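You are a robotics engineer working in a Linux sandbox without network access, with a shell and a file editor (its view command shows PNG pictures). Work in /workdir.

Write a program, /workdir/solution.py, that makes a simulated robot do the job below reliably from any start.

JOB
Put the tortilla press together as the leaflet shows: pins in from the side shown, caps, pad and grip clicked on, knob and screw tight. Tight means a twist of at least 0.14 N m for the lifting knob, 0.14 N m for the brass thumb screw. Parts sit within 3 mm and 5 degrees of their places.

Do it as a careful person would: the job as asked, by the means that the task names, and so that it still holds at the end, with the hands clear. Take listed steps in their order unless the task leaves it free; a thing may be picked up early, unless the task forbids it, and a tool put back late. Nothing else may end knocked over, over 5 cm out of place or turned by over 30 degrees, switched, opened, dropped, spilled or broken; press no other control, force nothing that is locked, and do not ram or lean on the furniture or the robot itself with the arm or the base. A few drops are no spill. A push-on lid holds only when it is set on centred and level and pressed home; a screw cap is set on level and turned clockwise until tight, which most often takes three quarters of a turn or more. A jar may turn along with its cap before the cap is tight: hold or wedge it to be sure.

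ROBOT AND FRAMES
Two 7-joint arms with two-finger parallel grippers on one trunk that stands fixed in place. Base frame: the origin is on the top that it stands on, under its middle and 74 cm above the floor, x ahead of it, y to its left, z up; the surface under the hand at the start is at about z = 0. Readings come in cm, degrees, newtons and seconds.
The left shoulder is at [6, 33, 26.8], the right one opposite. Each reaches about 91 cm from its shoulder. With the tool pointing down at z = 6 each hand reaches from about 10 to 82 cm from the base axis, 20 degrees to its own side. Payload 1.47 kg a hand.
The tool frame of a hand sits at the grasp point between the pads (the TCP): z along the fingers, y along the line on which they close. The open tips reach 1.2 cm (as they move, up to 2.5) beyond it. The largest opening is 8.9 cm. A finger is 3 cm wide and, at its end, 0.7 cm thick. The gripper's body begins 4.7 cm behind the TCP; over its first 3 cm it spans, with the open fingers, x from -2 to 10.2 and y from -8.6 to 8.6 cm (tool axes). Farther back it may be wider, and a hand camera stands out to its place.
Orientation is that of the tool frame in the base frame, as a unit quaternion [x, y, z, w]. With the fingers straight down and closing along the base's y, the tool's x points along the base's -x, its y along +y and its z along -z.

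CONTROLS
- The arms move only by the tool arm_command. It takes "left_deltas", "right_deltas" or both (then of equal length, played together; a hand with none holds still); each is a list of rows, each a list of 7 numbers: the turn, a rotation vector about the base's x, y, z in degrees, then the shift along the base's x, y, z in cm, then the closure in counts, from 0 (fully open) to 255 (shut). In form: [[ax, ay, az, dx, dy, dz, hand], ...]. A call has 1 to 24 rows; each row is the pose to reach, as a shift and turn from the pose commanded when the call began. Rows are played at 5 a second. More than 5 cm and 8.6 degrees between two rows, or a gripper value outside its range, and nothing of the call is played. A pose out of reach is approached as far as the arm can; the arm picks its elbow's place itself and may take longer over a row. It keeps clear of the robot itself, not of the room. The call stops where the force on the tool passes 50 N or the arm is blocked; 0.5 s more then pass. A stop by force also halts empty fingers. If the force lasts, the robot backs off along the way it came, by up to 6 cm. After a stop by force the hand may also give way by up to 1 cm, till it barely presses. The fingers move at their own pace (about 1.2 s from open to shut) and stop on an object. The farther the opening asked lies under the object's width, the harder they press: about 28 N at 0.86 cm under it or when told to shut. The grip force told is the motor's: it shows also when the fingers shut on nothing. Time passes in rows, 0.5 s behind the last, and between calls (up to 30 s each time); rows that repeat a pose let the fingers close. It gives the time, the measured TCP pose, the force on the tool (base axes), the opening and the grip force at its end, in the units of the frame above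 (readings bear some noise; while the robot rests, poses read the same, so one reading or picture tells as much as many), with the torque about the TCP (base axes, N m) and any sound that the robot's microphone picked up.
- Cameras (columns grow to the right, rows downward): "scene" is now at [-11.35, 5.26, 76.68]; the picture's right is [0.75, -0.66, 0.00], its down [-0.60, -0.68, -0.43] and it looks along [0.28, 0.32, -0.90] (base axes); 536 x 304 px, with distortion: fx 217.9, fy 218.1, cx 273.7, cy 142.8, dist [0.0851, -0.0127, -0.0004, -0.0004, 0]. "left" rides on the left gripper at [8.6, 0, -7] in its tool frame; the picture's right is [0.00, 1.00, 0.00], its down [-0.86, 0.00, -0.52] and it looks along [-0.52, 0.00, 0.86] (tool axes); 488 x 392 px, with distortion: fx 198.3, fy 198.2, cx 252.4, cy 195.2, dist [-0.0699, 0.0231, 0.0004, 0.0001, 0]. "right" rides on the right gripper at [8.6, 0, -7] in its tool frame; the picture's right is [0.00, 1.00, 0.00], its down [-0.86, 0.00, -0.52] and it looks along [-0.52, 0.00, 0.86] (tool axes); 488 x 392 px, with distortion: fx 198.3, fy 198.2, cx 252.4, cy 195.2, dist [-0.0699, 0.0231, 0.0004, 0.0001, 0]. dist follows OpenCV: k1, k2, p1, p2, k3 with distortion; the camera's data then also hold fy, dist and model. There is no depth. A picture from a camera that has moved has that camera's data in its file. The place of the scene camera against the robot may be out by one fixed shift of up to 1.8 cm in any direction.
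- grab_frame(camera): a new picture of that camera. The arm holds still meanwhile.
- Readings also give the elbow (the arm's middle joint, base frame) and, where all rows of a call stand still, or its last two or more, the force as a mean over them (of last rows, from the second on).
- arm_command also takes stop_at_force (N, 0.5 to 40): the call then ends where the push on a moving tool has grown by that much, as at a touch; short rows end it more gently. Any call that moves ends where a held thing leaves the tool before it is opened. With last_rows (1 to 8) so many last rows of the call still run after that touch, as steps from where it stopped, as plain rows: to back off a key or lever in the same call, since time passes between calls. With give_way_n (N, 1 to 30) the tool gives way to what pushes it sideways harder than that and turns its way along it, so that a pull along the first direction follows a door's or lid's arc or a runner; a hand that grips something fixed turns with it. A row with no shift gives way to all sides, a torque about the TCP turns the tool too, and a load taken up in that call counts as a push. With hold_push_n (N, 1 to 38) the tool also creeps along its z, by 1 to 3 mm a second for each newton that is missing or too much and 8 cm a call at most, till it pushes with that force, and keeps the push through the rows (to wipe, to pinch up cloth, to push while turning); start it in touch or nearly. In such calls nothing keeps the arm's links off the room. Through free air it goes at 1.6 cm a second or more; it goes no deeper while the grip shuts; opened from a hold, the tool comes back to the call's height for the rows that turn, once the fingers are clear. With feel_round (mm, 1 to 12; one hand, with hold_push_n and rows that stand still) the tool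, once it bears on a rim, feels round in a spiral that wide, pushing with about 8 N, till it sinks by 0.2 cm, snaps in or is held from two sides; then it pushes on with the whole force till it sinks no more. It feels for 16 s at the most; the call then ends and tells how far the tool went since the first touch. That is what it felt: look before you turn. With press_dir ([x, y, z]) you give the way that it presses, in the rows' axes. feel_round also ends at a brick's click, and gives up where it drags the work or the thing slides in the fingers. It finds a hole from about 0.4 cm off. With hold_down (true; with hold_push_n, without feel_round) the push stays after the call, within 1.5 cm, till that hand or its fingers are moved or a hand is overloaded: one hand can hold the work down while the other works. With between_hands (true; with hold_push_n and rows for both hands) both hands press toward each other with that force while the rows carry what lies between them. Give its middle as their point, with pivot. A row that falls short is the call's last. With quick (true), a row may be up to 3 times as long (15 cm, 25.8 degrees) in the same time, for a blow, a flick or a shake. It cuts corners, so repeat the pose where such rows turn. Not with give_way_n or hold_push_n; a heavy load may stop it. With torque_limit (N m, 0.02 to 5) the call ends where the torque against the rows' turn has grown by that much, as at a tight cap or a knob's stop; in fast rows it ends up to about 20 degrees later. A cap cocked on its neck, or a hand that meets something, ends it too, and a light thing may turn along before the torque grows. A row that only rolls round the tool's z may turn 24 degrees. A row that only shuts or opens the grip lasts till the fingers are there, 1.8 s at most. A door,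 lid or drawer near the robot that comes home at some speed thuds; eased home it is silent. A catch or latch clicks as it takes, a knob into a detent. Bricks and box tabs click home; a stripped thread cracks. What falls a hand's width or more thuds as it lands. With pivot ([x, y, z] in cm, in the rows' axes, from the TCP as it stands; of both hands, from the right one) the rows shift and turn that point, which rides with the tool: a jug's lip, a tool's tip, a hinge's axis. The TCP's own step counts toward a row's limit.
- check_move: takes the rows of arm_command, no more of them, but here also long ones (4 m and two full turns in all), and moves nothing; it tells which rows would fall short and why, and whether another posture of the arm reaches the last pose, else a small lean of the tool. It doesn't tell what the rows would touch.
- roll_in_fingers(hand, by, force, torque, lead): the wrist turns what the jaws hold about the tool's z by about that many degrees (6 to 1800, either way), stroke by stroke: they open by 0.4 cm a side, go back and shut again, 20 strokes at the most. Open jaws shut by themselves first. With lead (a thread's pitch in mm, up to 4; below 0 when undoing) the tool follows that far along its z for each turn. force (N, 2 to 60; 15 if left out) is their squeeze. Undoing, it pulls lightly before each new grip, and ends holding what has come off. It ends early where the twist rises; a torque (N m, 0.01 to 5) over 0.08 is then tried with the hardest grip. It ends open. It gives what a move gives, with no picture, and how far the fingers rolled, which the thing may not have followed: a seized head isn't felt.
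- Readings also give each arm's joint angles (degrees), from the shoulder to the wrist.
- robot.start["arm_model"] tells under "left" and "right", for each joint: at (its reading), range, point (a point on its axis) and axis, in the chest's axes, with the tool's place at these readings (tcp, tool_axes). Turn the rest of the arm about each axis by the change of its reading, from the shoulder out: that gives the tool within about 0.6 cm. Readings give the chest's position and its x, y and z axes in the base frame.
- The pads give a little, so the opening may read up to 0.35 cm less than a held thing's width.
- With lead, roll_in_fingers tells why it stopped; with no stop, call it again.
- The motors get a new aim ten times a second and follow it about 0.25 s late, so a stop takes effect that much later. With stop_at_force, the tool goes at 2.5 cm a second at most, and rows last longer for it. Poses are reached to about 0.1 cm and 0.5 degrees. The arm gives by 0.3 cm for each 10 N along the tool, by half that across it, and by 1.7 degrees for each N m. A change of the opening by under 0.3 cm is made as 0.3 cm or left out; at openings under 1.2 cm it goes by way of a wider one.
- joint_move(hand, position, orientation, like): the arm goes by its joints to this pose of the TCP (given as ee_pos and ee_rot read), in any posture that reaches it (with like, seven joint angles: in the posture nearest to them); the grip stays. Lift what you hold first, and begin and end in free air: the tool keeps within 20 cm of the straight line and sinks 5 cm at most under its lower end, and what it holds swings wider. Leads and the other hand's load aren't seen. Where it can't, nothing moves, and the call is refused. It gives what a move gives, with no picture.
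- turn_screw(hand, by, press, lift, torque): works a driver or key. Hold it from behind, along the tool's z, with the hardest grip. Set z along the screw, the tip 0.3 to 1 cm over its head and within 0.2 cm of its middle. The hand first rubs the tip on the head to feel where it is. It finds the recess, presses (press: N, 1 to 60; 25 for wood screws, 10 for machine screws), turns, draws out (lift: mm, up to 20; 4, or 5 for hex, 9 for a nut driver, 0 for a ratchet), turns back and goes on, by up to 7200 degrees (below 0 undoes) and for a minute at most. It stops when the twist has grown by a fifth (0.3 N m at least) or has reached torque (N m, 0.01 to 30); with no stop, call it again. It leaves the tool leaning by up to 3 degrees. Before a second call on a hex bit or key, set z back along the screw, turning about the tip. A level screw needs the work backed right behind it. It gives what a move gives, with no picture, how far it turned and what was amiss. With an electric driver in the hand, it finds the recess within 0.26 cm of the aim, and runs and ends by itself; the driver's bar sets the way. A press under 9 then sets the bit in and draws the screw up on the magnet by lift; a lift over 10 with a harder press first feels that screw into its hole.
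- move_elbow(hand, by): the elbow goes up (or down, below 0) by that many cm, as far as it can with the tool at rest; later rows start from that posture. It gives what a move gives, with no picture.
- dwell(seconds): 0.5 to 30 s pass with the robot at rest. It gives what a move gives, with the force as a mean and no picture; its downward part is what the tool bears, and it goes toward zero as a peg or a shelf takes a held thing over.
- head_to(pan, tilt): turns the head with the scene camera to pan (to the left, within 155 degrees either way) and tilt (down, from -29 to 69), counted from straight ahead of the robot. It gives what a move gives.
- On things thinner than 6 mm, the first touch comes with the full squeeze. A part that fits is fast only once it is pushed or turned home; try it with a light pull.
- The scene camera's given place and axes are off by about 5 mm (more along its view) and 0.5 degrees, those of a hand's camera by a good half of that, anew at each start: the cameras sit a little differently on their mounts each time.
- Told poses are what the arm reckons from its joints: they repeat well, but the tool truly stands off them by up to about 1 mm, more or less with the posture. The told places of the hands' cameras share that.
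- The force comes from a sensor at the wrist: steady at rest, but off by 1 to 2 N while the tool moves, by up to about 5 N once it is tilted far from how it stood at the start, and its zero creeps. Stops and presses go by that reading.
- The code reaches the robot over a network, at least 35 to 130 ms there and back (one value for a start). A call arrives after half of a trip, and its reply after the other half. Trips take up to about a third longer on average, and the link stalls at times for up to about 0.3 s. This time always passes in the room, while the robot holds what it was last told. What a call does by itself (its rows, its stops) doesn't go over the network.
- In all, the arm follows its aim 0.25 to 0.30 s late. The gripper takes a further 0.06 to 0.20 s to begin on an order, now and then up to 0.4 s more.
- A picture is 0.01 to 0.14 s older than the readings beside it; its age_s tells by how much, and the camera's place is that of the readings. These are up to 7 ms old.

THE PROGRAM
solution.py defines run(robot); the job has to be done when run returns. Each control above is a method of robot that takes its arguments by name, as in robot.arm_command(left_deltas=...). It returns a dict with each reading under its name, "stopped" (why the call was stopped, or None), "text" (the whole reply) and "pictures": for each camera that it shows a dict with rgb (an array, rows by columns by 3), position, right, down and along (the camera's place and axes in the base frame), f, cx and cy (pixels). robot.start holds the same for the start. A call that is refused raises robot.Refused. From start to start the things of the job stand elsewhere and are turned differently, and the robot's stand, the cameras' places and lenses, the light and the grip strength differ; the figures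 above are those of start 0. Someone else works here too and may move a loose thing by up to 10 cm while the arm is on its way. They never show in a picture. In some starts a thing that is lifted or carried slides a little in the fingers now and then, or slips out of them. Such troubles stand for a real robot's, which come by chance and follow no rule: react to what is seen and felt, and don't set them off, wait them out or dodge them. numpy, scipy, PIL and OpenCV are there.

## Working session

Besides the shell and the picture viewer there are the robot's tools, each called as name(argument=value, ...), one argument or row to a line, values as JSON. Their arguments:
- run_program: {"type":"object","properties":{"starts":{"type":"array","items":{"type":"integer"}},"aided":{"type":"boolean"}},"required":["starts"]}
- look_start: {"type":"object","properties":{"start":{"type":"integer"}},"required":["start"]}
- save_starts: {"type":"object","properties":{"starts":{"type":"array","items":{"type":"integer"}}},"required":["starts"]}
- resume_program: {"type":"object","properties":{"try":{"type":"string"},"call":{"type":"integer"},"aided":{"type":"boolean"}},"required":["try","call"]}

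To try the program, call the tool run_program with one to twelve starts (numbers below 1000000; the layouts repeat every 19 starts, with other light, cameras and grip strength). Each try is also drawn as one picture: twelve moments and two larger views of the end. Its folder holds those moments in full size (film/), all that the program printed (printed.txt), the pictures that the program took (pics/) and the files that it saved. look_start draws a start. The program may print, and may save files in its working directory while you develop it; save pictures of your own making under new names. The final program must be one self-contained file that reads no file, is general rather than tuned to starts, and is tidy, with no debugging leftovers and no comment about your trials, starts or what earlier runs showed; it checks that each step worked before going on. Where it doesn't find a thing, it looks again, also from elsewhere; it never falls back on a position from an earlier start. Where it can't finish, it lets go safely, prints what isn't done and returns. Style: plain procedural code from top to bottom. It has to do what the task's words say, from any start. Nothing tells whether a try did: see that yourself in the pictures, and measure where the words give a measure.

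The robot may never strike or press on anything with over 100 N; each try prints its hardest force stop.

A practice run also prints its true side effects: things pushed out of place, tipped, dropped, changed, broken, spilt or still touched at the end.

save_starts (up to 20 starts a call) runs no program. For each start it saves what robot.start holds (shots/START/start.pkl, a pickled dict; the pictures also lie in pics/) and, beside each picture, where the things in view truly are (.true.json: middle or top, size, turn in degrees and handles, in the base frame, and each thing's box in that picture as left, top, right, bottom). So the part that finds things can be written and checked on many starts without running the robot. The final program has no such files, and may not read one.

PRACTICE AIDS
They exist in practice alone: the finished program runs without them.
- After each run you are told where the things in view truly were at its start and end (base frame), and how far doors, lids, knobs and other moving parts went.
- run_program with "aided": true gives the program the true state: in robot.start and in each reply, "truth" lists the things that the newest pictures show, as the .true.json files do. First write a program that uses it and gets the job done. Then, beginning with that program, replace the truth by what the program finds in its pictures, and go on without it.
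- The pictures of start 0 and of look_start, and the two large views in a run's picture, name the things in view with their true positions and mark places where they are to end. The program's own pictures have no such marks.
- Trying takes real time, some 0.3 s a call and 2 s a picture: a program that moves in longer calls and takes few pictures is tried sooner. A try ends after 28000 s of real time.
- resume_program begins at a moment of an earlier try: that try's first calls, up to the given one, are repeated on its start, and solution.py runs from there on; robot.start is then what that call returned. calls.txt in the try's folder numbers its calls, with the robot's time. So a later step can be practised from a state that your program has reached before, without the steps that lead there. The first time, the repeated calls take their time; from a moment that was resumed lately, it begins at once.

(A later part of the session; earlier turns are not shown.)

```bash
cd /workdir && cat runs/047_start95/printed.txt | head; cat src/a_head.py src/c_parts.py src/h_room.py
```

```text
back cap: the back cap is not where it was
grip: the grip has slipped out of the fingers
The press is put together.
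"""Assembles the tortilla press in the order of its leaflet. Lengths are in cm, angles in degrees."""
import itertools

import cv2
import numpy as np
from scipy.spatial.transform import Rotation

X, Y, Z = np.eye(3)
inverse = np.linalg.inv


# ---------------------------------------------------------------- geometry

def unit(v):
    v = np.asarray(v, float)
    return v / (np.linalg.norm(v, axis=-1, keepdims=True) + 1e-12)


def turn(axis, degrees):
    return Rotation.from_rotvec(unit(axis) * np.radians(degrees)).as_matrix()


def frame(position=(0, 0, 0), axes=np.eye(3)):
    T = np.eye(4)
    T[:3, :3], T[:3, 3] = axes, position
    return T


def flat(x, y, yaw, z=0.0):
    return frame((x, y, z), turn(Z, yaw))


def shifted(T, vector):
    return frame(vector) @ T


def at(T, points):
    return np.asarray(points, float) @ T[:3, :3].T + T[:3, 3]


def nudge(step):
    """The frame of a small shift (cm) and turn (radians)."""
    return frame(step[:3], Rotation.from_rotvec(step[3:]).as_matrix())


def heading(v):
    return float(np.degrees(np.arctan2(v[1], v[0])))


def wrap(degrees):
    return (degrees + 180.0) % 360.0 - 180.0


def angle(a, b):
    return float(np.degrees(np.arccos(np.clip(unit(a) @ unit(b), -1, 1))))


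def rotation_between(A, B):
    return np.degrees(Rotation.from_matrix(B[:3, :3] @ A[:3, :3].T).as_rotvec())


def axes_about(z, x=None):
    """Axes with the given z, and x as near to the given one as it can be."""
    z = unit(z)
    x = np.eye(3)[np.argmin(abs(z))] if x is None else np.asarray(x, float)
    x = unit(x - z * (x @ z))
    return np.column_stack([x, np.cross(z, x), z])


# ---------------------------------------------------------------- the parts
# The press has its origin under the middle of the base; y points to the plate's hinge, x to the liner's tab.
# Round parts have their origin at the end that goes on first, and z pointing away from it.

HINGE_Y, HINGE_Z, LUG_X = 9.6, 3.6, 2.9
BOARD_TOP = 0.8
OPEN_GAP = 8.9


def base_shape():
    part = [upright(0, 0, 0.5, 2.15, 7.8, ends=(True, False)), ring((0, 0, 2.56), Z, 7.8, 14, 346),
            ring((0, 0, 2.56), Z, 7.13, 14, 346)]
    for end in (-1, 1):
        top, half = (3.33, LUG_X) if end > 0 else (3.44, 2.73)
        part += [block(-LUG_X, LUG_X, *sorted((end * 7.0, end * 11.4)), 0.5, 2.4, edges=False),
                 block(-LUG_X, LUG_X, *sorted((end * 10.85, end * 11.4)), 2.3, 3.33, edges=False),
                 line((-half, end * 11.4, top), (half, end * 11.4, top)),
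                 line((-half, end * 10.85, top), (half, end * 10.85, top)),
                 line((-LUG_X, end * 11.4, 0.5), (LUG_X, end * 11.4, 0.5))]
        for side in (-1, 1):
            inner, outer, y = side * 1.89, side * 2.89, end * HINGE_Y
            part += [line((side * half, end * 11.4, top), (side * half, end * 10.85, top)),
                     line((outer, end * 11.4, 0.5), (outer, end * 11.4, 3.33)),
                     line((outer, end * 7.3, 0.5), (outer, end * 11.4, 0.5)),
                     line((outer, end * 7.3, 2.4), (outer, end * 8.4, 2.4)),
                     line((outer, end * 8.4, 2.4), (inner, end * 8.4, 2.4)),
                     rod((inner, y, HINGE_Z), (outer, y, HINGE_Z), 1.18, ends=(False, False)),
                     block(inner, outer, y - 1.18, y + 1.18, 2.3, HINGE_Z, edges=False)]
            for x in (inner, outer):
                part += [ring((x, y, HINGE_Z), X, 1.18, 0, 180), ring((x, y, HINGE_Z), X, 0.44),
                         line((x, end * 8.42, 2.4), (x, end * 8.42, HINGE_Z))]
    return part


def board_shape():
    part = [block(-10.5, 10.5, -14, 14, 0, BOARD_TOP), block(-8.4, -6.7, 6.2, 7.2, BOARD_TOP, 5.2, edges=False),
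            upright(6.4, 10.8, BOARD_TOP, 2.05, 0.9, ends=(False, True))]
    part += [block(x - 0.3, x + 0.3, y - 0.7, y + 0.7, BOARD_TOP, 2.1, edges=False) for x in (-0.55, 3.8) for y in (-11.42, -6.42)]
    part += [block(8.5, 8.95, y - 0.1, y + 0.1, BOARD_TOP, 1.8, edges=False) for y in (-12.42, -10.42, -7.42, -5.42)]
    return part + [block(x - 0.1, x + 0.1, y - 0.3, y + 0.3, BOARD_TOP, 1.8, edges=False) for x in (-2.15, 0.45) for y in (3.1, 8.4)]


def barrel(y, z):
    return [rod((-1.8, y, z), (1.8, y, z), 1.19), ring((-1.8, y, z), X, 0.43), ring((1.8, y, z), X, 0.43)]


def bore(z, radius):
    return ring((0, 0, z), Z, radius)


SHAPES = {
    "base": base_shape(),
    "liner": [upright(0, 0, 0, 0.35, 7.0, ends=(False, False)), ring((0, 0, 0.35), Z, 7.0, 13.5, 346.5),
              line((6.85, 1.6, 0.35), (8.6, 1.6, 0.35)), line((6.85, -1.6, 0.35), (8.6, -1.6, 0.35)),
              block(8.62, 9.98, -1.6, 1.6, 0, 2.4)],
    "plate": [upright(0, 0, 0, 0.58, 7.8, ends=(False, True)), block(-0.55, 0.55, -5.45, 7.4, 0.55, 2.07),
              upright(0, 0, 0.58, 2.16, 1.2), upright(0, 0, 2.16, 3.05, 0.37),
              upright(-5, -2.2, 0.58, 1.12, 0.79), upright(-5, -2.2, 1.12, 2.26, 0.24),
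              upright(5, -2.2, 0.58, 1.85, 0.9), ring((5, -2.2, 1.85), Z, 0.3),
              block(-1.8, 1.8, 7.0, 9.2, 0.2, 1.28)] + barrel(HINGE_Y, 1.1),
    "lever": [prism([(2.37, 2.62), (12.5, 2.62), (12.5, 3.87), (1.13, 3.87)], -0.68, 0.68),
              prism([(-0.45, 0.8), (1.03, 0.8), (2.37, 2.62), (1.13, 3.87)], -0.68, 0.68),
              rod((0, 12.5, 3.25), (0, 19.36, 3.25), 0.59, ends=(False, False)),
              rod((0, 19.36, 3.25), (0, 19.65, 3.25), 0.59, 0.4, ends=(False, True))] + barrel(0, 0),
    "pin": [upright(0, 0, 0, 0.35, 0.14, 0.28, ends=(True, False)), upright(0, 0, 0.35, 7.3, 0.28, ends=(False, False)),
            upright(0, 0, 7.3, 9.1, 0.78)],
    "cap": [upright(0, 0, 0, 1.78, 0.79), bore(0, 0.36)],
    "grip": [upright(0, 0, 0, 7.5, 1.09), upright(0, 0, 7.5, 7.8, 1.09, 0.82, ends=(False, True)), bore(0, 0.73)],
    "pad": [upright(0, 0, 0, 1.27, 1.2), upright(0, 0, 1.27, 1.4, 1.2, 1.05, ends=(False, False)), bore(0, 0.45)],
    "knob": [upright(0, 0, 0, 1.6, 0.78), upright(0, 0, 1.6, 2.6, 1.39),
             upright(0, 0, 2.6, 2.9, 1.39, 1.1, ends=(False, True)), bore(0, 0.3)],
    "screw": [upright(0, 0, 0, 1.0, 0.27), upright(0, 0, 1.0, 1.5, 0.6), upright(0, 0, 1.5, 2.62, 1.25)],
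    "board": board_shape(),
}
PLAIN = {**SHAPES, "pin": [upright(0, 0, 7.3, 9.1, 0.62)]}   # what shows its own colour: the rest of a pin mirrors the table
CORNERS = {kind: np.vstack([piece["corners"] for piece in part if "corners" in piece]) for kind, part in SHAPES.items()}
MIDDLE = {kind: (points.min(axis=0) + points.max(axis=0)) / 2 for kind, points in CORNERS.items()}
COLOUR = {"base": "red", "board": "brown", "liner": "white", "plate": "metal", "lever": "metal", "pin": "metal",
          "cap": "blue", "grip": "dark", "pad": "white", "knob": "dark", "screw": "gold"}
BULK = {**MIDDLE, "knob": 2.0 * Z, "screw": 1.95 * Z}   # the middle of what shows most
FACE = {"cap": 0.6, "pad": 0.8}   # the radius at which an end face shows round the hole
END_FOR_END = frame(Z * 7.8, turn(X, 180))   # the black grip looks much the same either way round
# The tilts of the axis at which a round part can lie at rest, and some at which it may lean on something.
RESTS = {"pin": (85.5,), "cap": (90, 0, 180), "grip": (90,), "pad": (0, 180, 90), "knob": (0, 180, 90, 69),
         "screw": (0, 180, 90, 57)}
LEANS = {"pin": (68, 103), "grip": (68, 112), "knob": (160,), "screw": (160,)}

# Each part's place in the press: the part that bears it, and its frame there.
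SEATS = {
    "liner": ("base", frame((0, 0, 2.2))),
    "plate": ("base", frame((0, 0, 2.55))),
    "back pin": ("base", frame((4.3, HINGE_Y, HINGE_Z), axes_about(-X, Z))),
    "back cap": ("base", frame((3.05, HINGE_Y, HINGE_Z), axes_about(X, Z))),
    "pad": ("plate", frame((0, 0, 2.16))),
    "knob": ("plate", frame((-5, -2.2, 1.12))),
    "screw": ("plate", frame((5, -2.2, 0.85))),
    "lever": ("base", frame((0, -HINGE_Y, HINGE_Z))),
    "front pin": ("base", frame((4.3, -HINGE_Y, HINGE_Z), axes_about(-X, Z))),
    "front cap": ("base", frame((3.05, -HINGE_Y, HINGE_Z), axes_about(X, Z))),
    "grip": ("lever", frame((0, 12.45, 3.25), axes_about(Y, Z))),
}
# The cradles of the parts board.
CRADLES = {
    "lever": frame((-7.55, -10.5, 2.0)),
    "grip": frame((-0.85, 1.8, 1.9), axes_about(Y, Z)),
    "back pin": frame((6.35, -6.42, 2.1), axes_about(-X, Z)),
    "front pin": frame((6.35, -11.42, 2.1), axes_about(-X, Z)),
    "back cap": frame((7.95, -6.42, 1.6), axes_about(X, Z)),
    "front cap": frame((7.95, -11.42, 1.6), axes_about(X, Z)),
}


def kind_of(name):
    return name.split()[-1]


def shape_of(name):
    return SHAPES[kind_of(name)]


def middle_of(name, T):
    return at(T, MIDDLE[kind_of(name)])


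def resting(name, middle, yaw, tilt=0.0, floor=0.0):
    """The frame of a part that lies on a floor with its middle over a point."""
    kind = kind_of(name)
    R = turn(Z, yaw) @ turn(Y, tilt) @ turn(X, -11.2 if kind == "lever" else 0)
    lowest = 0.0 if kind == "base" else (CORNERS[kind] @ R[2]).min()
    return frame((*(np.asarray(middle)[:2] - (R @ MIDDLE[kind])[:2]), floor - lowest), R)


def rest_of(name, T):
    return min(RESTS.get(kind_of(name), (0,)), key=lambda tilt: abs(tilt - angle(T[:3, 2], Z)))


def tip_reach(opening):
    """How far the finger tips reach beyond the tool's origin."""
    return np.sqrt(5.5 ** 2 - (3.55 - (OPEN_GAP - opening) / 2) ** 2) - 3.0


def finger_shapes(opening):
    """The pads, with their edges, and the rest of the gripper as far as it hides things."""
    tip, part = tip_reach(opening), []
    for side in (-1, 1):
        y = side * opening / 2
        part += [block(-1.5, 1.5, *sorted((y, y + side * 0.72)), tip - 3.7, tip),
                 block(-1.2, 1.2, *sorted((y + side * 0.3, y + side * 1.4)), tip - 5.0, tip - 1.6, edges=False),
                 block(-1.8, 1.8, *sorted((y + side * 0.1, y + side * 2.2)), -5.0, tip - 3.4, edges=False),
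                 block(-1.8, 1.8, *sorted((y + side * 0.5, y + side * 5.0)), -7.0, -2.9, edges=False)]
    return part + [block(-2.3, 2.3, -5.5, 5.5, -8, -4.5, edges=False)]


# ---------------------------------------------------------------- what stands where

WORLD = {}    # the frame of each thing that has been found
BEARER = {}   # what a thing is cradled by or fitted to
DONE = set()  # the parts that are home and checked
ROOM = {"sheets": np.clip(1.65 * (GRID[..., 0] - 50), 0, 28), "strange": np.zeros(GRID.shape[:2], np.uint8)}


def put(name, T):
    """Notes a thing's frame; what it bears goes along with it."""
    if name in ("base", "board"):
        T = flat(T[0, 3], T[1, 3], heading(T[:3, 0]))
    for other, bearer in BEARER.items():
        if bearer == name and name in WORLD:
            put(other, T @ inverse(WORLD[name]) @ WORLD[other])
    WORLD[name] = T


def seat_of(name):
    bearer, place = SEATS[name]
    return WORLD[bearer] @ place


def family(name):
    """The names of all that a thing bears."""
    return [member for other, bearer in BEARER.items() if bearer == name for member in [other] + family(other)]


def borne_by(name, T, but=()):
    """The shapes and frames of what a thing bears, were it at T."""
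    return [(shape_of(other), T @ inverse(WORLD[name]) @ WORLD[other]) for other in family(name) if other not in but]


def neighbours(name, T, but=()):
    """The shapes and frames of what may hide a thing, were it at T."""
    return borne_by(name, T, but) + [(shape_of(other), place) for other, place in all_but(name, *family(name)).items()
                                     if np.linalg.norm(middle_of(other, place) - middle_of(name, T)) < 22]


def heights(things):
    """A map of how high some named frames' parts stand."""
    top = np.zeros(GRID.shape[:2], np.float32)
    pieces = [at(T, piece["corners"]) for name, T in things.items() for piece in shape_of(name) if "corners" in piece]
    for corners in sorted(pieces, key=lambda corners: corners[:, 2].max()):
        fill_hull(top, (corners[:, :2] - CORNER)[:, ::-1] / CELL, corners[:, 2].max())
    return top


def all_but(*names):
    return {name: T for name, T in WORLD.items() if name not in names}


def footprint(things, margin):
    return grown((heights(things) > 0).astype(np.uint8), int(margin / CELL)) > 0


def map_room(views):
    """Maps the bare table, the things that are not the job's, and the leaflets that lean at the back."""
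    (wood, grey), seen = from_above(views, ("wood", "metal"), 0.0)
    known = footprint(WORLD, 2.0)
    strange = cv2.morphologyEx(((wood < 0.3) & ~known).astype(np.uint8), cv2.MORPH_OPEN, np.ones((5, 5), np.uint8))
    depth, first = GRID[..., 0], int((47 - CORNER[0]) / CELL)
    paper = ((strange > 0) & (grey > 0.3)).astype(np.uint8)
    paper |= grown(paper, 6) & known & ~footprint(WORLD, 0.5)
    foot = 47 + CELL * ((paper > 0) | (seen == 0) | (depth > 70))[first:].argmax(axis=0)
    foot = cv2.erode(cv2.medianBlur(foot[None].astype(np.float32), 5), np.ones((1, 9), np.uint8))
    sheets = np.where(depth > foot, np.minimum(1.65 * (depth - foot) + 1.0, 28), 0).astype(np.float32)
    bare = cv2.morphologyEx(((strange == 0) & (seen > 0) & (sheets == 0)).astype(np.uint8), cv2.MORPH_OPEN, np.ones((9, 9), np.uint8))
    patches = cv2.connectedComponents(bare, connectivity=4)[1]
    ROOM.update(sheets=sheets, strange=strange * (sheets == 0) * (seen > 0), bare=patches == np.bincount(patches[bare > 0]).argmax())


def obstacles(*without):
    """Maps of heights: exact, with a narrow margin and with a wide one; and a map of the strange things."""
    exact = np.maximum(heights(all_but(*without)), ROOM["sheets"])
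    return exact, grown(exact, 1), grown(exact, 5), grown(ROOM["strange"].astype(np.float32), 1)


def box_points(x, y, z, spacing):
    """Points on the faces of a box, and of its mirror image in y."""
    sides = [np.linspace(a, b, int(np.ceil((b - a) / spacing)) + 1) for a, b in (x, y, z)]
    points = np.stack(np.meshgrid(*sides), axis=-1).reshape(-1, 3)
    points = points[((points == [x[0], y[0], z[0]]) | (points == [x[1], y[1], z[1]])).any(axis=1)]
    return np.unique(np.vstack([points, points * [1, -1, 1]]).round(3), axis=0)


def finger_points(opening):
    tip, y = tip_reach(opening), opening / 2
    return np.vstack([box_points((-1.35, 1.35), (y + 0.15, y + 0.55), (tip - 0.7, tip), 0.7),
                      box_points((-1.35, 1.35), (y + 1.05, y + 1.05), (tip - 3.5, tip - 1.65), 1.0)])


def body_points(opening):
    return np.vstack([box_points((-0.8, 0.8), (opening / 2 + 1.5, opening / 2 + 2), (-3.0, -2.0), 2),
                      box_points((-0.8, 0.8), (4.0, 4.2 + opening / 2), (-6.0, -4.5), 2),
                      box_points((-2.2, 2.2), (-5, 5), (-4.7, -4.7), 2.5), box_points((-3.7, 3.7), (-5, 5), (-26, -11), 5),
                      box_points((7.2, 10.3), (-1.4, 1.4), (-9, -6), 3.1), box_points((-6, -6), (-1.8, 1.8), (-15, -9.6), 3)])


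def spread(tools, points):
    return (points.astype(np.float32) @ tools[:, :3, :3].transpose(0, 2, 1).astype(np.float32)) + tools[:, None, :3, 3].astype(np.float32)


def headroom(points, top):
    """For each set of points, the least height over a map."""
    return (points[..., 2] - top[cells(points)]).min(axis=-1)


def room_from_robot(hand, points):
    """For each set of points, the least distance left to the trunk and to the arms' pedestals."""
    def away(centre):
        return np.linalg.norm(points[..., :2] - centre[:2], axis=-1)
    height = points[..., 2]
    pedestal = np.where((height > 3.3) & (height < 9), 7.6, 6.5)
    own, other = (away(SHOULDER[arm] + 1.2 * X) for arm in (hand, OTHER[hand]))
    return np.min([away(np.zeros(2)) - 5.2, own - pedestal, other - np.where(height > 15, 11.0, pedestal)], axis=0).min(axis=-1)
```

```bash
cd /workdir && cat src/l_steps.py src/n_run.py src/k_watch.py
```

```text
# ---------------------------------------------------------------- taking and placing

# How far from its seat a part has entered, the force that ends its way in, and the sideways offsets to try if it misses.
ACROSS = [(0, 0), (0.2, 0), (-0.2, 0), (0, 0.2), (0, -0.2)]
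ALONG_HINGE = [(x, 0) for x in (0, 0.12, -0.12, 0.25, -0.25, 0.4, -0.4)]
ENTRY = {"liner": (0.0, 3, [(0, 0)]), "plate": (1.3, 3, ALONG_HINGE), "lever": (1.3, 3, ALONG_HINGE),
         "pin": (6.3, 6, [(0, 0), (0.35, 0), (-0.35, 0), (0.7, 0), (0, 0.3), (0, -0.3)]), "cap": (0.1, 6, [(0, 0)]),
         "grip": (5.9, 10, [(0, 0), (0.3, 0), (-0.3, 0), (0, 0.25), (0, -0.25)]),
         "pad": (0.2, 4, ACROSS), "knob": (0.55, 4, ACROSS), "screw": (0.85, 4, [(0, 0)])}


def let_go(hand, opening):
    """Opens the fingers and draws them back."""
    if LOAD:
        WORLD[LOAD["name"]] = load_frame()
        LOAD.clear()
    set_gap(hand, opening)
    move(hand, backed(hand, tool(hand), 3.0), 1.0)


def close_at(hand, goal, name):
    """Lowers the open fingers round a part and shuts them on it."""
    kind = kind_of(name)
    settle(hand, backed(hand, goal, 2.5))
    if push(hand, goal, 6, 0.5) <= 0.27:
        settle(hand, goal)
        set_gap(hand, 0)
    if abs(gap(hand) - WIDTH[kind]) > 0.38:
        why = "did not close on" if CLOSURE[hand] == 255 else "met something on their way to"
        FAILED.append((hand, goal))
        let_go(hand, OPENING[kind])
        if name not in BEARER:
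            forget(name)
        raise Trouble("the fingers %s the %s" % (why, name))


def grasp(name, way):
    """Goes to a loose part, looks where it is now, and shuts the fingers on it. Gives its frame in the tool's axes."""
    hand, start, views = way["hand"], way["start"], []
    travel(hand, lifted(hand, start @ way["grasp"], 8 * Z))
    set_gap(hand, OPENING[kind_of(name)])
    for _ in range(2):
        if views:
            move(hand, backed(hand, start @ way["grasp"], 2.5))
        views.append(look(hand))
        check_loose(name, views)
        T = WORLD[name]
        start = T if kind_of(name) in HANDLES else frame(T[:3, 3], axes_about(T[:3, 2], start[:3, 0]))
        if apart(start, way["start"]) > 1.5:
            raise Trouble("the %s lies otherwise than it seemed" % name)
    close_at(hand, start @ way["grasp"], name)
    held = inverse(tool(hand)) @ start
    centred = inverse(way["grasp"])
    held[:3, :3] = Rotation.align_vectors([Y], [held[:3, :3] @ centred[1, :3]])[0].as_matrix() @ held[:3, :3]
    held[1, 3] -= at(held, way["grasp"][:3, 3])[1]
    return held


def shove(name, places, costs):
    """Shoves a thing over the table to one of some places with the shut fingers. Tells whether there was a way to."""
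    way = way_to_shove(name, places, costs)
    if way:
        hand, start, heavy = way["hand"], way["start"], name == "base"
        travel(hand, lifted(hand, start, 8 * Z))
        set_gap(hand, 0)
        if push(hand, lifted(hand, start, 1.5 * Z), 3, 0.25) > 0.7 or push(hand, shifted(start, -0.4 * Z), 3, 0.25) > 0.7:
            move(hand, backed(hand, tool(hand), 4.0), 1.0)
            give_up(hand, start)
        rise = Z * (tool(hand)[2, 3] + 0.12 - start[2, 3])
        move(hand, shifted(start, rise))
        if push(hand, shifted(way["end"], rise), 32 if heavy else 9) > 2.5:
            FAILED.append((hand, start))
        shift = tool(hand)[:3, 3] - start[:3, 3] - rise
        move(hand, shifted(tool(hand), -0.8 * unit(shift)))
        move(hand, backed(hand, tool(hand), 4.0), 1.0)
        put(name, shifted(WORLD[name], shift - 0.8 * unit(shift)))
        forget(name)
    return bool(way)


def make_room(gain=1.5):
    """Slides the base to where the hands have more room, if there is such a place: by its lugs while it is light."""
    places, costs = roomier_places((0, -8, 8, -16, 16), gain)
    way = best_way("base", WORLD["base"], places, False, costs)
    if ("plate" in BEARER or not way) and shove("base", *roomier_places((0,), gain)) or not way:
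        return
    hand, held = way["hand"], grasp("base", way)
    goal = way["goal"] @ inverse(held)
    move(hand, shifted(tool(hand), 0.25 * Z))
    push(hand, shifted(goal, Z * (tool(hand)[2, 3] - goal[2, 3])), 28, 0.5)
    move(hand, shifted(tool(hand), -0.2 * Z))
    set_gap(hand, OPENING["base"])
    put("base", tool(hand) @ held)
    move(hand, shifted(tool(hand), 6 * Z))
    forget("base")


def fetch(name):
    """Takes a part in a way that gets it to its seat, or at least nearer to that."""
    if not seat_is_open(name):
        make_room(0.0)
        raise Trouble("there is no room to fit the %s" % name)
    way = way_to_seat(name, WORLD[name])
    if not way or way["cost"] > 8:
        way = cheapest([way, way_by_table(name, WORLD[name])])
    if (not way or way["cost"] > 21) and name not in BEARER and shove(name, *handier_places(name)):
        return
    if not way:
        lose(name, "can't be taken")
    hand, held = way["hand"], grasp(name, way)
    del WORLD[name]
    LOAD.update(name=name, hand=hand, way=way, taken=held, frame=held, misses=0, lay=tool(hand) @ held, cradled=BEARER.pop(name, None))
    if push(hand, lifted(hand, tool(hand), 1.5 * Z), 10, 0.5) > 0.5:
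        move(hand, LOAD["lay"] @ inverse(held), 0.5)
        let_go(hand, OPENING[kind_of(name)])
        raise Trouble("the %s is stuck" % name)


def set_down():
    """Puts the held part on the table: where that was planned, else at the handiest free spot, else where it lay."""
    name, hand, way, grasped = LOAD["name"], LOAD["hand"], LOAD["way"], inverse(LOAD["taken"])
    goal = way["goal"]
    if way["fitting"] or LOAD["misses"]:
        choices = [(LOAD["lay"][None], np.array([50.0 if LOAD["cradled"] else 0.0]))]
        choices += [releases(name, point, (rest_of(name, way["start"]),), (0.0, 0.5)) for point in free_spots(name, 6)]
        goals, costs = map(np.concatenate, zip(*choices))
        costs += placing_strain(name, hand, goals, grasped[None], False)[0] + 0.03 * np.linalg.norm(goals[:, :3, 3] - tool(hand)[:3, 3], axis=1)
        goal = goals[costs.argmin()]
    travel(hand, lifted(hand, goal @ grasped, 4.5 * Z))
    push(hand, goal @ grasped, 4, 0.3)
    let_go(hand, OPENING[kind_of(name)])
    forget(name)


def line_up(name):
    """Carries the held part to the start of its way in. Gives its frame on the seat."""
    hand, lead_in, views = LOAD["hand"], frame(Z * LEAD_IN[kind_of(name)]), []
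    goals = spins(name, seat_of(name))
    costs = placing_strain(name, hand, goals, inverse(LOAD["frame"])[None], True)[0]
    if not np.isfinite(costs.min()):
        LOAD["misses"] = np.inf
        raise Trouble("the %s can't be fitted as it is held" % name)
    spin = inverse(seat_of(name)) @ goals[costs.argmin()]
    planned = start = goals[costs.argmin()] @ lead_in @ inverse(LOAD["frame"])
    if name in ("plate", "lever"):
        travel(hand, hinge_viewpoint(hand, planned, 1 if name == "plate" else -1))
        views.append(look(hand))
    travel(hand, shifted(planned, 3.5 * Z))
    for lowered in (False, True):
        if lowered and push(hand, start, 6, 0.5) > 0.5:
            move(hand, shifted(start, 3.5 * Z))
            raise Trouble("something is in the way of the %s" % name)
        views.append(look(hand))
        if not lowered:
            check_load(views)
        check_bearer(name, views)
        start = seat_of(name) @ spin @ lead_in @ inverse(LOAD["frame"])
        if apart(start, planned) > 1.2:
            raise Trouble("the %s or its seat has shifted" % name)
    return seat_of(name) @ spin


def deliver(name):
    """Brings the held part onto its seat and lets go of it."""
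    kind, hand = kind_of(name), LOAD["hand"]
    goal, (entry, limit, offsets) = line_up(name), ENTRY[kind]

    def pose(back, offset=(0, 0)):
        level = axes_about(goal[:3, 2], Z if abs(goal[2, 2]) < 0.9 else goal[:3, 0])
        return shifted(goal, level @ [*offset, back]) @ inverse(LOAD["frame"])

    for offset in offsets:
        settle(hand, pose(LEAD_IN[kind], offset))
        if push(hand, pose(entry, offset), limit, 0.15) < (0.3 if len(offsets) > 1 else 0.7):
            break
        move(hand, pose(LEAD_IN[kind], offset), 0.5)
    else:
        if name == "grip" and LOAD["misses"] and not LOAD["cradled"]:
            LOAD.update({key: LOAD[key] @ END_FOR_END for key in ("taken", "frame", "lay")}, misses=np.inf)
        raise Trouble("the %s does not go in" % name)
    if kind in ("plate", "lever", "pin", "grip"):
        home = pose(0.35 if kind == "grip" else -0.1, offset if kind in HANDLES else (0, 0))
        if push(hand, home, limit + (kind != "pin") * 2, 0.2 if kind in HANDLES else 0.4) > {"pin": 4.5, "lever": 0.6}.get(kind, 0.7):
            move(hand, pose(LEAD_IN[kind]), 0.5)
            DONE.discard({"back pin": "plate", "front pin": "lever"}.get(name))
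            raise Trouble("the %s stops short of its seat" % name)
    if kind in THREADED:
        move(hand, shifted(load_frame() @ FIRST_TURN @ inverse(LOAD["frame"]), -0.08 * Z))
    let_go(hand, WIDTH[kind] + 1.2)
    WORLD[name], BEARER[name] = WORLD[name] if kind in THREADED else seat_of(name), SEATS[name][0]


# ---------------------------------------------------------------- the job

def work_on(name):
    """Does the next thing that is needed to get a part home."""
    if LOAD and (LOAD["name"] != name or LOAD["misses"] > 2 or not LOAD["way"]["fitting"]):
        set_down()
    elif LOST:
        find(next(iter(LOST)))
    elif LOAD:
        deliver(name)
    elif NOW.get("roomy for") != name and BEARER.get(name) != SEATS[name][0]:
        NOW["roomy for"] = name
        make_room(3.0 if "plate" in BEARER else 1.5)
    elif name not in BEARER and kind_of(name) in RESTS and name not in INSPECTED:
        inspect(name)
    elif BEARER.get(name) != SEATS[name][0]:
        fetch(name)
    else:
        SECURE[kind_of(name)](name)
        put(name, seat_of(name))
        DONE.add(name)


def assemble():
    """Works through the leaflet's steps that are not done. Tells whether all of them are done then."""
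    rounds, troubles = dict.fromkeys(SEATS, 0), dict.fromkeys(SEATS, 0)
    while len(DONE) < len(SEATS):
        name = next(name for name in SEATS if name not in DONE)
        if rounds[name] > 70 or troubles[name] > 15:
            return False
        rounds[name] += 1
        NOW["troubles"] = troubles[name]
        try:
            work_on(name)
        except Trouble as trouble:
            print("%s: %s" % (name, trouble))
            troubles[name] += 1
            if LOAD:
                LOAD["misses"] += 1
    return True


def clear_away():
    """Puts down what is still held and takes the hands clear."""
    for action in (lambda: LOAD and set_down(), lambda: LOAD and let_go(LOAD["hand"], OPEN_GAP), lambda: glide(BUSY[0], PARK[BUSY[0]])):
        try:
            action()
        except Trouble as trouble:
            print(trouble)


def run(robot):
    NOW.update(robot.start, robot=robot, snaps=0, surveys=0)
    LOST.update(dict.fromkeys(("base", "board", "liner", "plate", "pad", "knob", "screw")))
    if assemble():
        DONE.difference_update(("plate", "back pin", "lever", "front pin"))
        assemble()
    clear_away()
    missing = [name for name in SEATS if name not in DONE]
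    print("Not done: " + ", ".join(missing) if missing else "The press is put together.")
# ---------------------------------------------------------------- keeping track of the parts

# The places and leans from which the table is surveyed. The right arm stays stretched: its elbow has little room.
SURVEY = {"right": ((41, -12, -5), (28, 2, 8), (32, 12, -15)), "left": ((27, 78, -15), (30, 57, -15), (30, 35, -15))}
# The least and the most that a part's colour counts for when it is checked in its place.
COLOUR_WORTH = {"base": (0.35, 0.35), "pad": (0.1, 0.4), "lever": (0.08, 0.4), "pin": (-1, 0.55)}
SURE = {"base": 1.0, "board": 1.2, "liner": 1.2, "plate": 1.1, "lever": 1.05}   # marks that a search must reach; for other parts less will do


def survey(count):
    """Pictures of the whole table; each count has other viewpoints. The first also tell how the cameras sit."""
    views = []
    for hand, spots in SURVEY.items():
        for (x, y, lean), opening in zip(spots, (OPEN_GAP, 5.0, 2.0)):
            travel(hand, pointing_down((x + 5 * (count % 3), y, 34), 10 + 25 * (count % 3) * np.sign(y), lean))
            set_gap(hand, opening)
            views.append(look(hand))
        if count == 0:
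            MOUNT[hand] = fit_mount(views[-3:])[0]
    return views


def views_of(point, distance):
    """Pictures of a point's surroundings from three sides."""
    yaws = np.arange(0, 360, 30)
    tools = np.array([pointing_down((*point[:2], 0), yaw, lean) @ frame((2, 0, -distance)) for yaw in yaws for lean in (-10, 10, -30)])
    costs = {hand: strain(hand, tools, (gap(hand),), obstacles()) for hand in ([LOAD["hand"]] if LOAD else HANDS)}
    hand, views = min(costs, key=lambda hand: np.sort(costs[hand])[:12].clip(0, 30).sum()), []
    while len(views) < 3 and np.isfinite(costs[hand].min()):
        best = costs[hand].argmin()
        costs[hand][abs(wrap(np.repeat(yaws, 3) - yaws[best // 3])) < 50] = np.inf
        travel(hand, tools[best])
        views.append(look(hand))
    return views


def hinge_viewpoint(hand, T, end):
    """The tool frame near a given one that shows most of a hinge and of the base's rim past the fingers and their load."""
    shifts = np.array(list(itertools.product(range(-18, 19, 3), range(-18, 19, 3), (4, 8))))
    tools, maps = np.array([shifted(T, shift) for shift in shifts]), obstacles()
    lugs = [(x, end * y, z) for x in (-LUG_X, LUG_X) for y, z in ((8.4, 3.0), (HINGE_Y, 4.8), (10.8, 3.6), (11.4, 3.3))]
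    spots = spread(inverse(tools), at(WORLD["base"], [*lugs, *ring((0, 0, 2.5), Z, 7.8)["points"][::30]])).reshape(-1, 3)
    local, hiding = at(inverse(MOUNT[hand]), spots), finger_shapes(gap(hand)) + (placed(shape_of(LOAD["name"]), LOAD["frame"]) if LOAD else [])
    shown = (abs(local[:, :2]) < local[:, 2:] * [1.05, 0.85]).all(axis=1) & ~hidden_by(hiding, MOUNT[hand][:3, 3], spots)
    worth = (shown / np.linalg.norm(local, axis=1)).reshape(len(tools), -1).mean(axis=1)
    points = spread(tools, hand_points(hand))
    clear = np.minimum(headroom(points, maps[2]), room_from_robot(hand, points)) > 0.8
    costs = np.minimum(strain(hand, tools, (gap(hand),), maps), 50) + 100 * ~clear + 0.05 * np.linalg.norm(shifts, axis=1)
    return tools[(costs - 300 * worth).argmin()]


def spot(name, views, near=None):
    """Searches some views for a lost thing, and notes where it is if they show it."""
    others = all_but(name, *family(name))
    if kind_of(name) not in ("base", "board"):
        colour = COLOUR[kind_of(name)]
        alike = {"white": ("white", "metal"), "metal": ("white", "metal")}.get(colour, (colour,))
        others = {other: T for other, T in others.items() if near is None and other != "board" or COLOUR[kind_of(other)] in alike}
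    allowed = (GRID[..., 0] > -5) & (ROOM["sheets"] < 8) & ~footprint(others, 0.6)
    if near is not None:
        allowed &= np.linalg.norm(GRID - near[:2], axis=-1) < 16
    elif name != "board" and "board" in WORLD:
        allowed &= GRID[..., 1] > WORLD["board"][1, 3] - 38
    mark, T = search(name, views, allowed) if views else (0, None)
    if mark > SURE.get(name, 0.85):
        last = LOST.pop(name)
        put(name, T @ END_FOR_END if name == "grip" and T[:3, 2] @ last[:3, 2] < 0 else T)
    if name == "board" and name in WORLD and not family(name) and not DONE:
        for part, place in CRADLES.items():
            WORLD[part], BEARER[part] = WORLD[name] @ place, name


def find(name):
    """Looks for a thing on its seat if it was last about there, else round that place, then all over the table."""
    if LOST[name] is not None:
        point = middle_of(name, LOST[name])
        views, bearer = views_of(point, 21), SEATS.get(name, (None,))[0]
        near = bearer in WORLD and np.linalg.norm(point - middle_of(name, seat_of(name))) < LEAD_IN[kind_of(name)]
        if near and NOW["troubles"] % 4 != 3 and on_seat(name, views):
            BEARER[name] = bearer
            del LOST[name]
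        else:
            spot(name, views, point)
    if name in LOST and not LOAD:
        views, NOW["surveys"] = survey(NOW["surveys"]), NOW["surveys"] + 1
        for thing in list(LOST):
            spot(thing, views)
        if not LOST:
            map_room(views)
    if name in LOST:
        if LOAD:
            LOAD["misses"] = np.inf
        raise Trouble("the %s can't be found" % name)


def inspect(name):
    """Looks at a loose round part from close by, to tell how it lies."""
    point = middle_of(name, WORLD[name])
    forget(name)
    spot(name, views_of(point, 12), point)
    if name in LOST:
        find(name)
    if np.linalg.norm(middle_of(name, WORLD[name]) - point) < 3:
        INSPECTED.add(name)


def refit(name, views, freedom=IN_PLACE, pivot=None, starts=NEARBY, enough=0.72):
    """Fits a thing that should be about where it was last seen. Tells whether it is."""
    mark, share, T = 0.0, 0.0, None
    for start in starts:
        if share < enough:
            fitted, met = fit_thing(name, WORLD[name] @ start, views, freedom, pivot)
            colour = np.clip(colour_match(name, fitted, views), *COLOUR_WORTH.get(kind_of(name), (-1, 0.4)))
            mark, share, T = max((mark, share, T), (met + colour, met, fitted), key=lambda found: found[0])
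    found = mark > 0.76 - 0.015 * min(NOW["troubles"], 4)
    if found:
        put(name, T)
    return found


def standing_out(name):
    """How far a round part stands out from its seat, along its z."""
    return at(inverse(seat_of(name)), middle_of(name, WORLD[name]))[2] - MIDDLE[kind_of(name)][2]


def on_seat(name, views):
    """Looks for a part on its seat or, if it is round, on the last of its way there. Tells whether it is there."""
    kind, before = kind_of(name), WORLD.get(name)
    put(name, seat_of(name))
    if kind in HANDLES:
        found = refit(name, views, IN_PLACE * [1, 1, 2, 6, 3, 3])
    else:
        backs = [frame(Z * back) for back in np.arange(0, LEAD_IN[kind] - 0.55, 0.8 if LEAD_IN[kind] > 2 else 0.5)]
        found = refit(name, views, ON_AXIS, WORLD[name] @ frame(MIDDLE[kind]), backs, 1.0)
        found = found and -0.45 < standing_out(name) < ENTRY[kind][0] + 0.7
    if not found and before is None:
        del WORLD[name]
    return found


def check_loose(name, views):
    """Makes sure where a part lies that is about to be taken."""
    kind, T = kind_of(name), WORLD[name]
    if BEARER.get(name) == "board":
        if len(views) == 1 and not refit("board", views, ON_FLOOR):
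            lose("board", "has been moved")
        T = WORLD["board"] @ CRADLES[name] if len(views) == 1 else T
        freedom = IN_PLACE * [1, 1, 0.1, 0.3, 0.3, 1.5] * (2 if kind == "lever" else 1)
    else:
        freedom = ON_FLOOR * ([1, 1, 3, 8, 8, 1] if kind in ("liner", "plate", "lever") else 1)
    T = fit_thing(name, T, views, freedom)[0]
    shown = [len(seen_edges(view, shape_of(name), T, neighbours(name, T))[0]) for view in views]
    clear = views[-1] if shown[-1] > 0.4 * shown[0] else views[0]
    if judged(name, T, [clear], freedom / 100, NARROW[-1:])[0] < (0.55 if kind == "pin" else 0.68) - 0.03 * min(NOW["troubles"], 6):
        FAILED.extend([(clear["camera"], clear["tool"])] * (NOW["troubles"] > 0))
        lose(name, "is not where it was")
    put(name, T)


def check_bearer(name, views):
    """Makes sure where a part's seat is: first by the whole press, then by the seat's bearer, which may have some play."""
    for other in SEATS:
        if other in DONE:
            put(other, seat_of(other))
    bearer, before = SEATS[name][0], WORLD["base"]
    pivot = frame(seat_of(name)[:3, 3], before[:3, :3])
    if not refit("base", views, IN_PLACE, pivot):
        lose("base", "has been moved")
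    steady = apart(before, WORLD["base"]) < 0.7
    if bearer == "base":
        hinge = WORLD["base"] @ frame(Y * HINGE_Y)
        starts = [hinge @ flat(0, 0, yaw) @ frame(-Y * HINGE_Y) for yaw in ((0, 1.5, -1.5) if "plate" in DONE else (0,))]
        fits = [fit_thing("base", T, views, IN_PLACE / 2, pivot, NARROW, whole=False) for T in starts + [before] * steady]
        put("base", fits[np.argmax([share + 0.03 * (count == len(starts)) for count, (_, share) in enumerate(fits)])][0])
    else:
        if steady:
            put("base", before)
        hinge = WORLD["base"] @ frame((0, HINGE_Y if bearer == "plate" else -HINGE_Y, HINGE_Z))
        refit(bearer, views, HINGED, hinge, [flat(0, 0, yaw) for yaw in (0, 2, -2)])


def check_load(views):
    """Makes sure how the held part sits in the fingers: as it was taken, unless it has clearly slid down."""
    name, hand = LOAD["name"], LOAD["hand"]
    down = unit(-tool(hand)[2, :3] * [1, 0, 1])
    pivot = frame(Z * (tip_reach(gap(hand)) - 0.7), np.column_stack([np.cross(Y, down), Y, down]))
    squashed = np.diag([1, min(1, gap(hand) / 2.12) if name == "grip" else 1, 1, 1])
    fits = [fit(shape_of(name), shifted(squashed @ LOAD["taken"], down * drop), views, SLID if drop else AS_TAKEN, pivot, NARROW, held=True)
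            for drop in (0, 0.3, 0.6, 0.9, 1.2)]
    T, share = max(fits[1:], key=lambda found: found[1])
    if share < fits[0][1] + (0.22 if kind_of(name) in ("pin", "screw") else 0.13):
        T, share = fits[0]
    if share < 0.48 - 0.03 * NOW["troubles"]:
        LOAD["misses"] = np.inf
        raise Trouble("the %s has turned in the fingers" % name)
    T = inverse(squashed) @ T
    LOAD["frame"] = frame(T[:3, 3], Rotation.from_matrix(T[:3, :3]).as_matrix())
    for view in views:
        view["loads"] = [(shape_of(name), view["tool"] @ LOAD["frame"])]
    if NOW["troubles"] < 8 and ends_match(name, load_frame(), views[-1:]) < -0.25:
        LOAD["misses"] = np.inf
        raise Trouble("the %s is held the wrong way round" % name)
```

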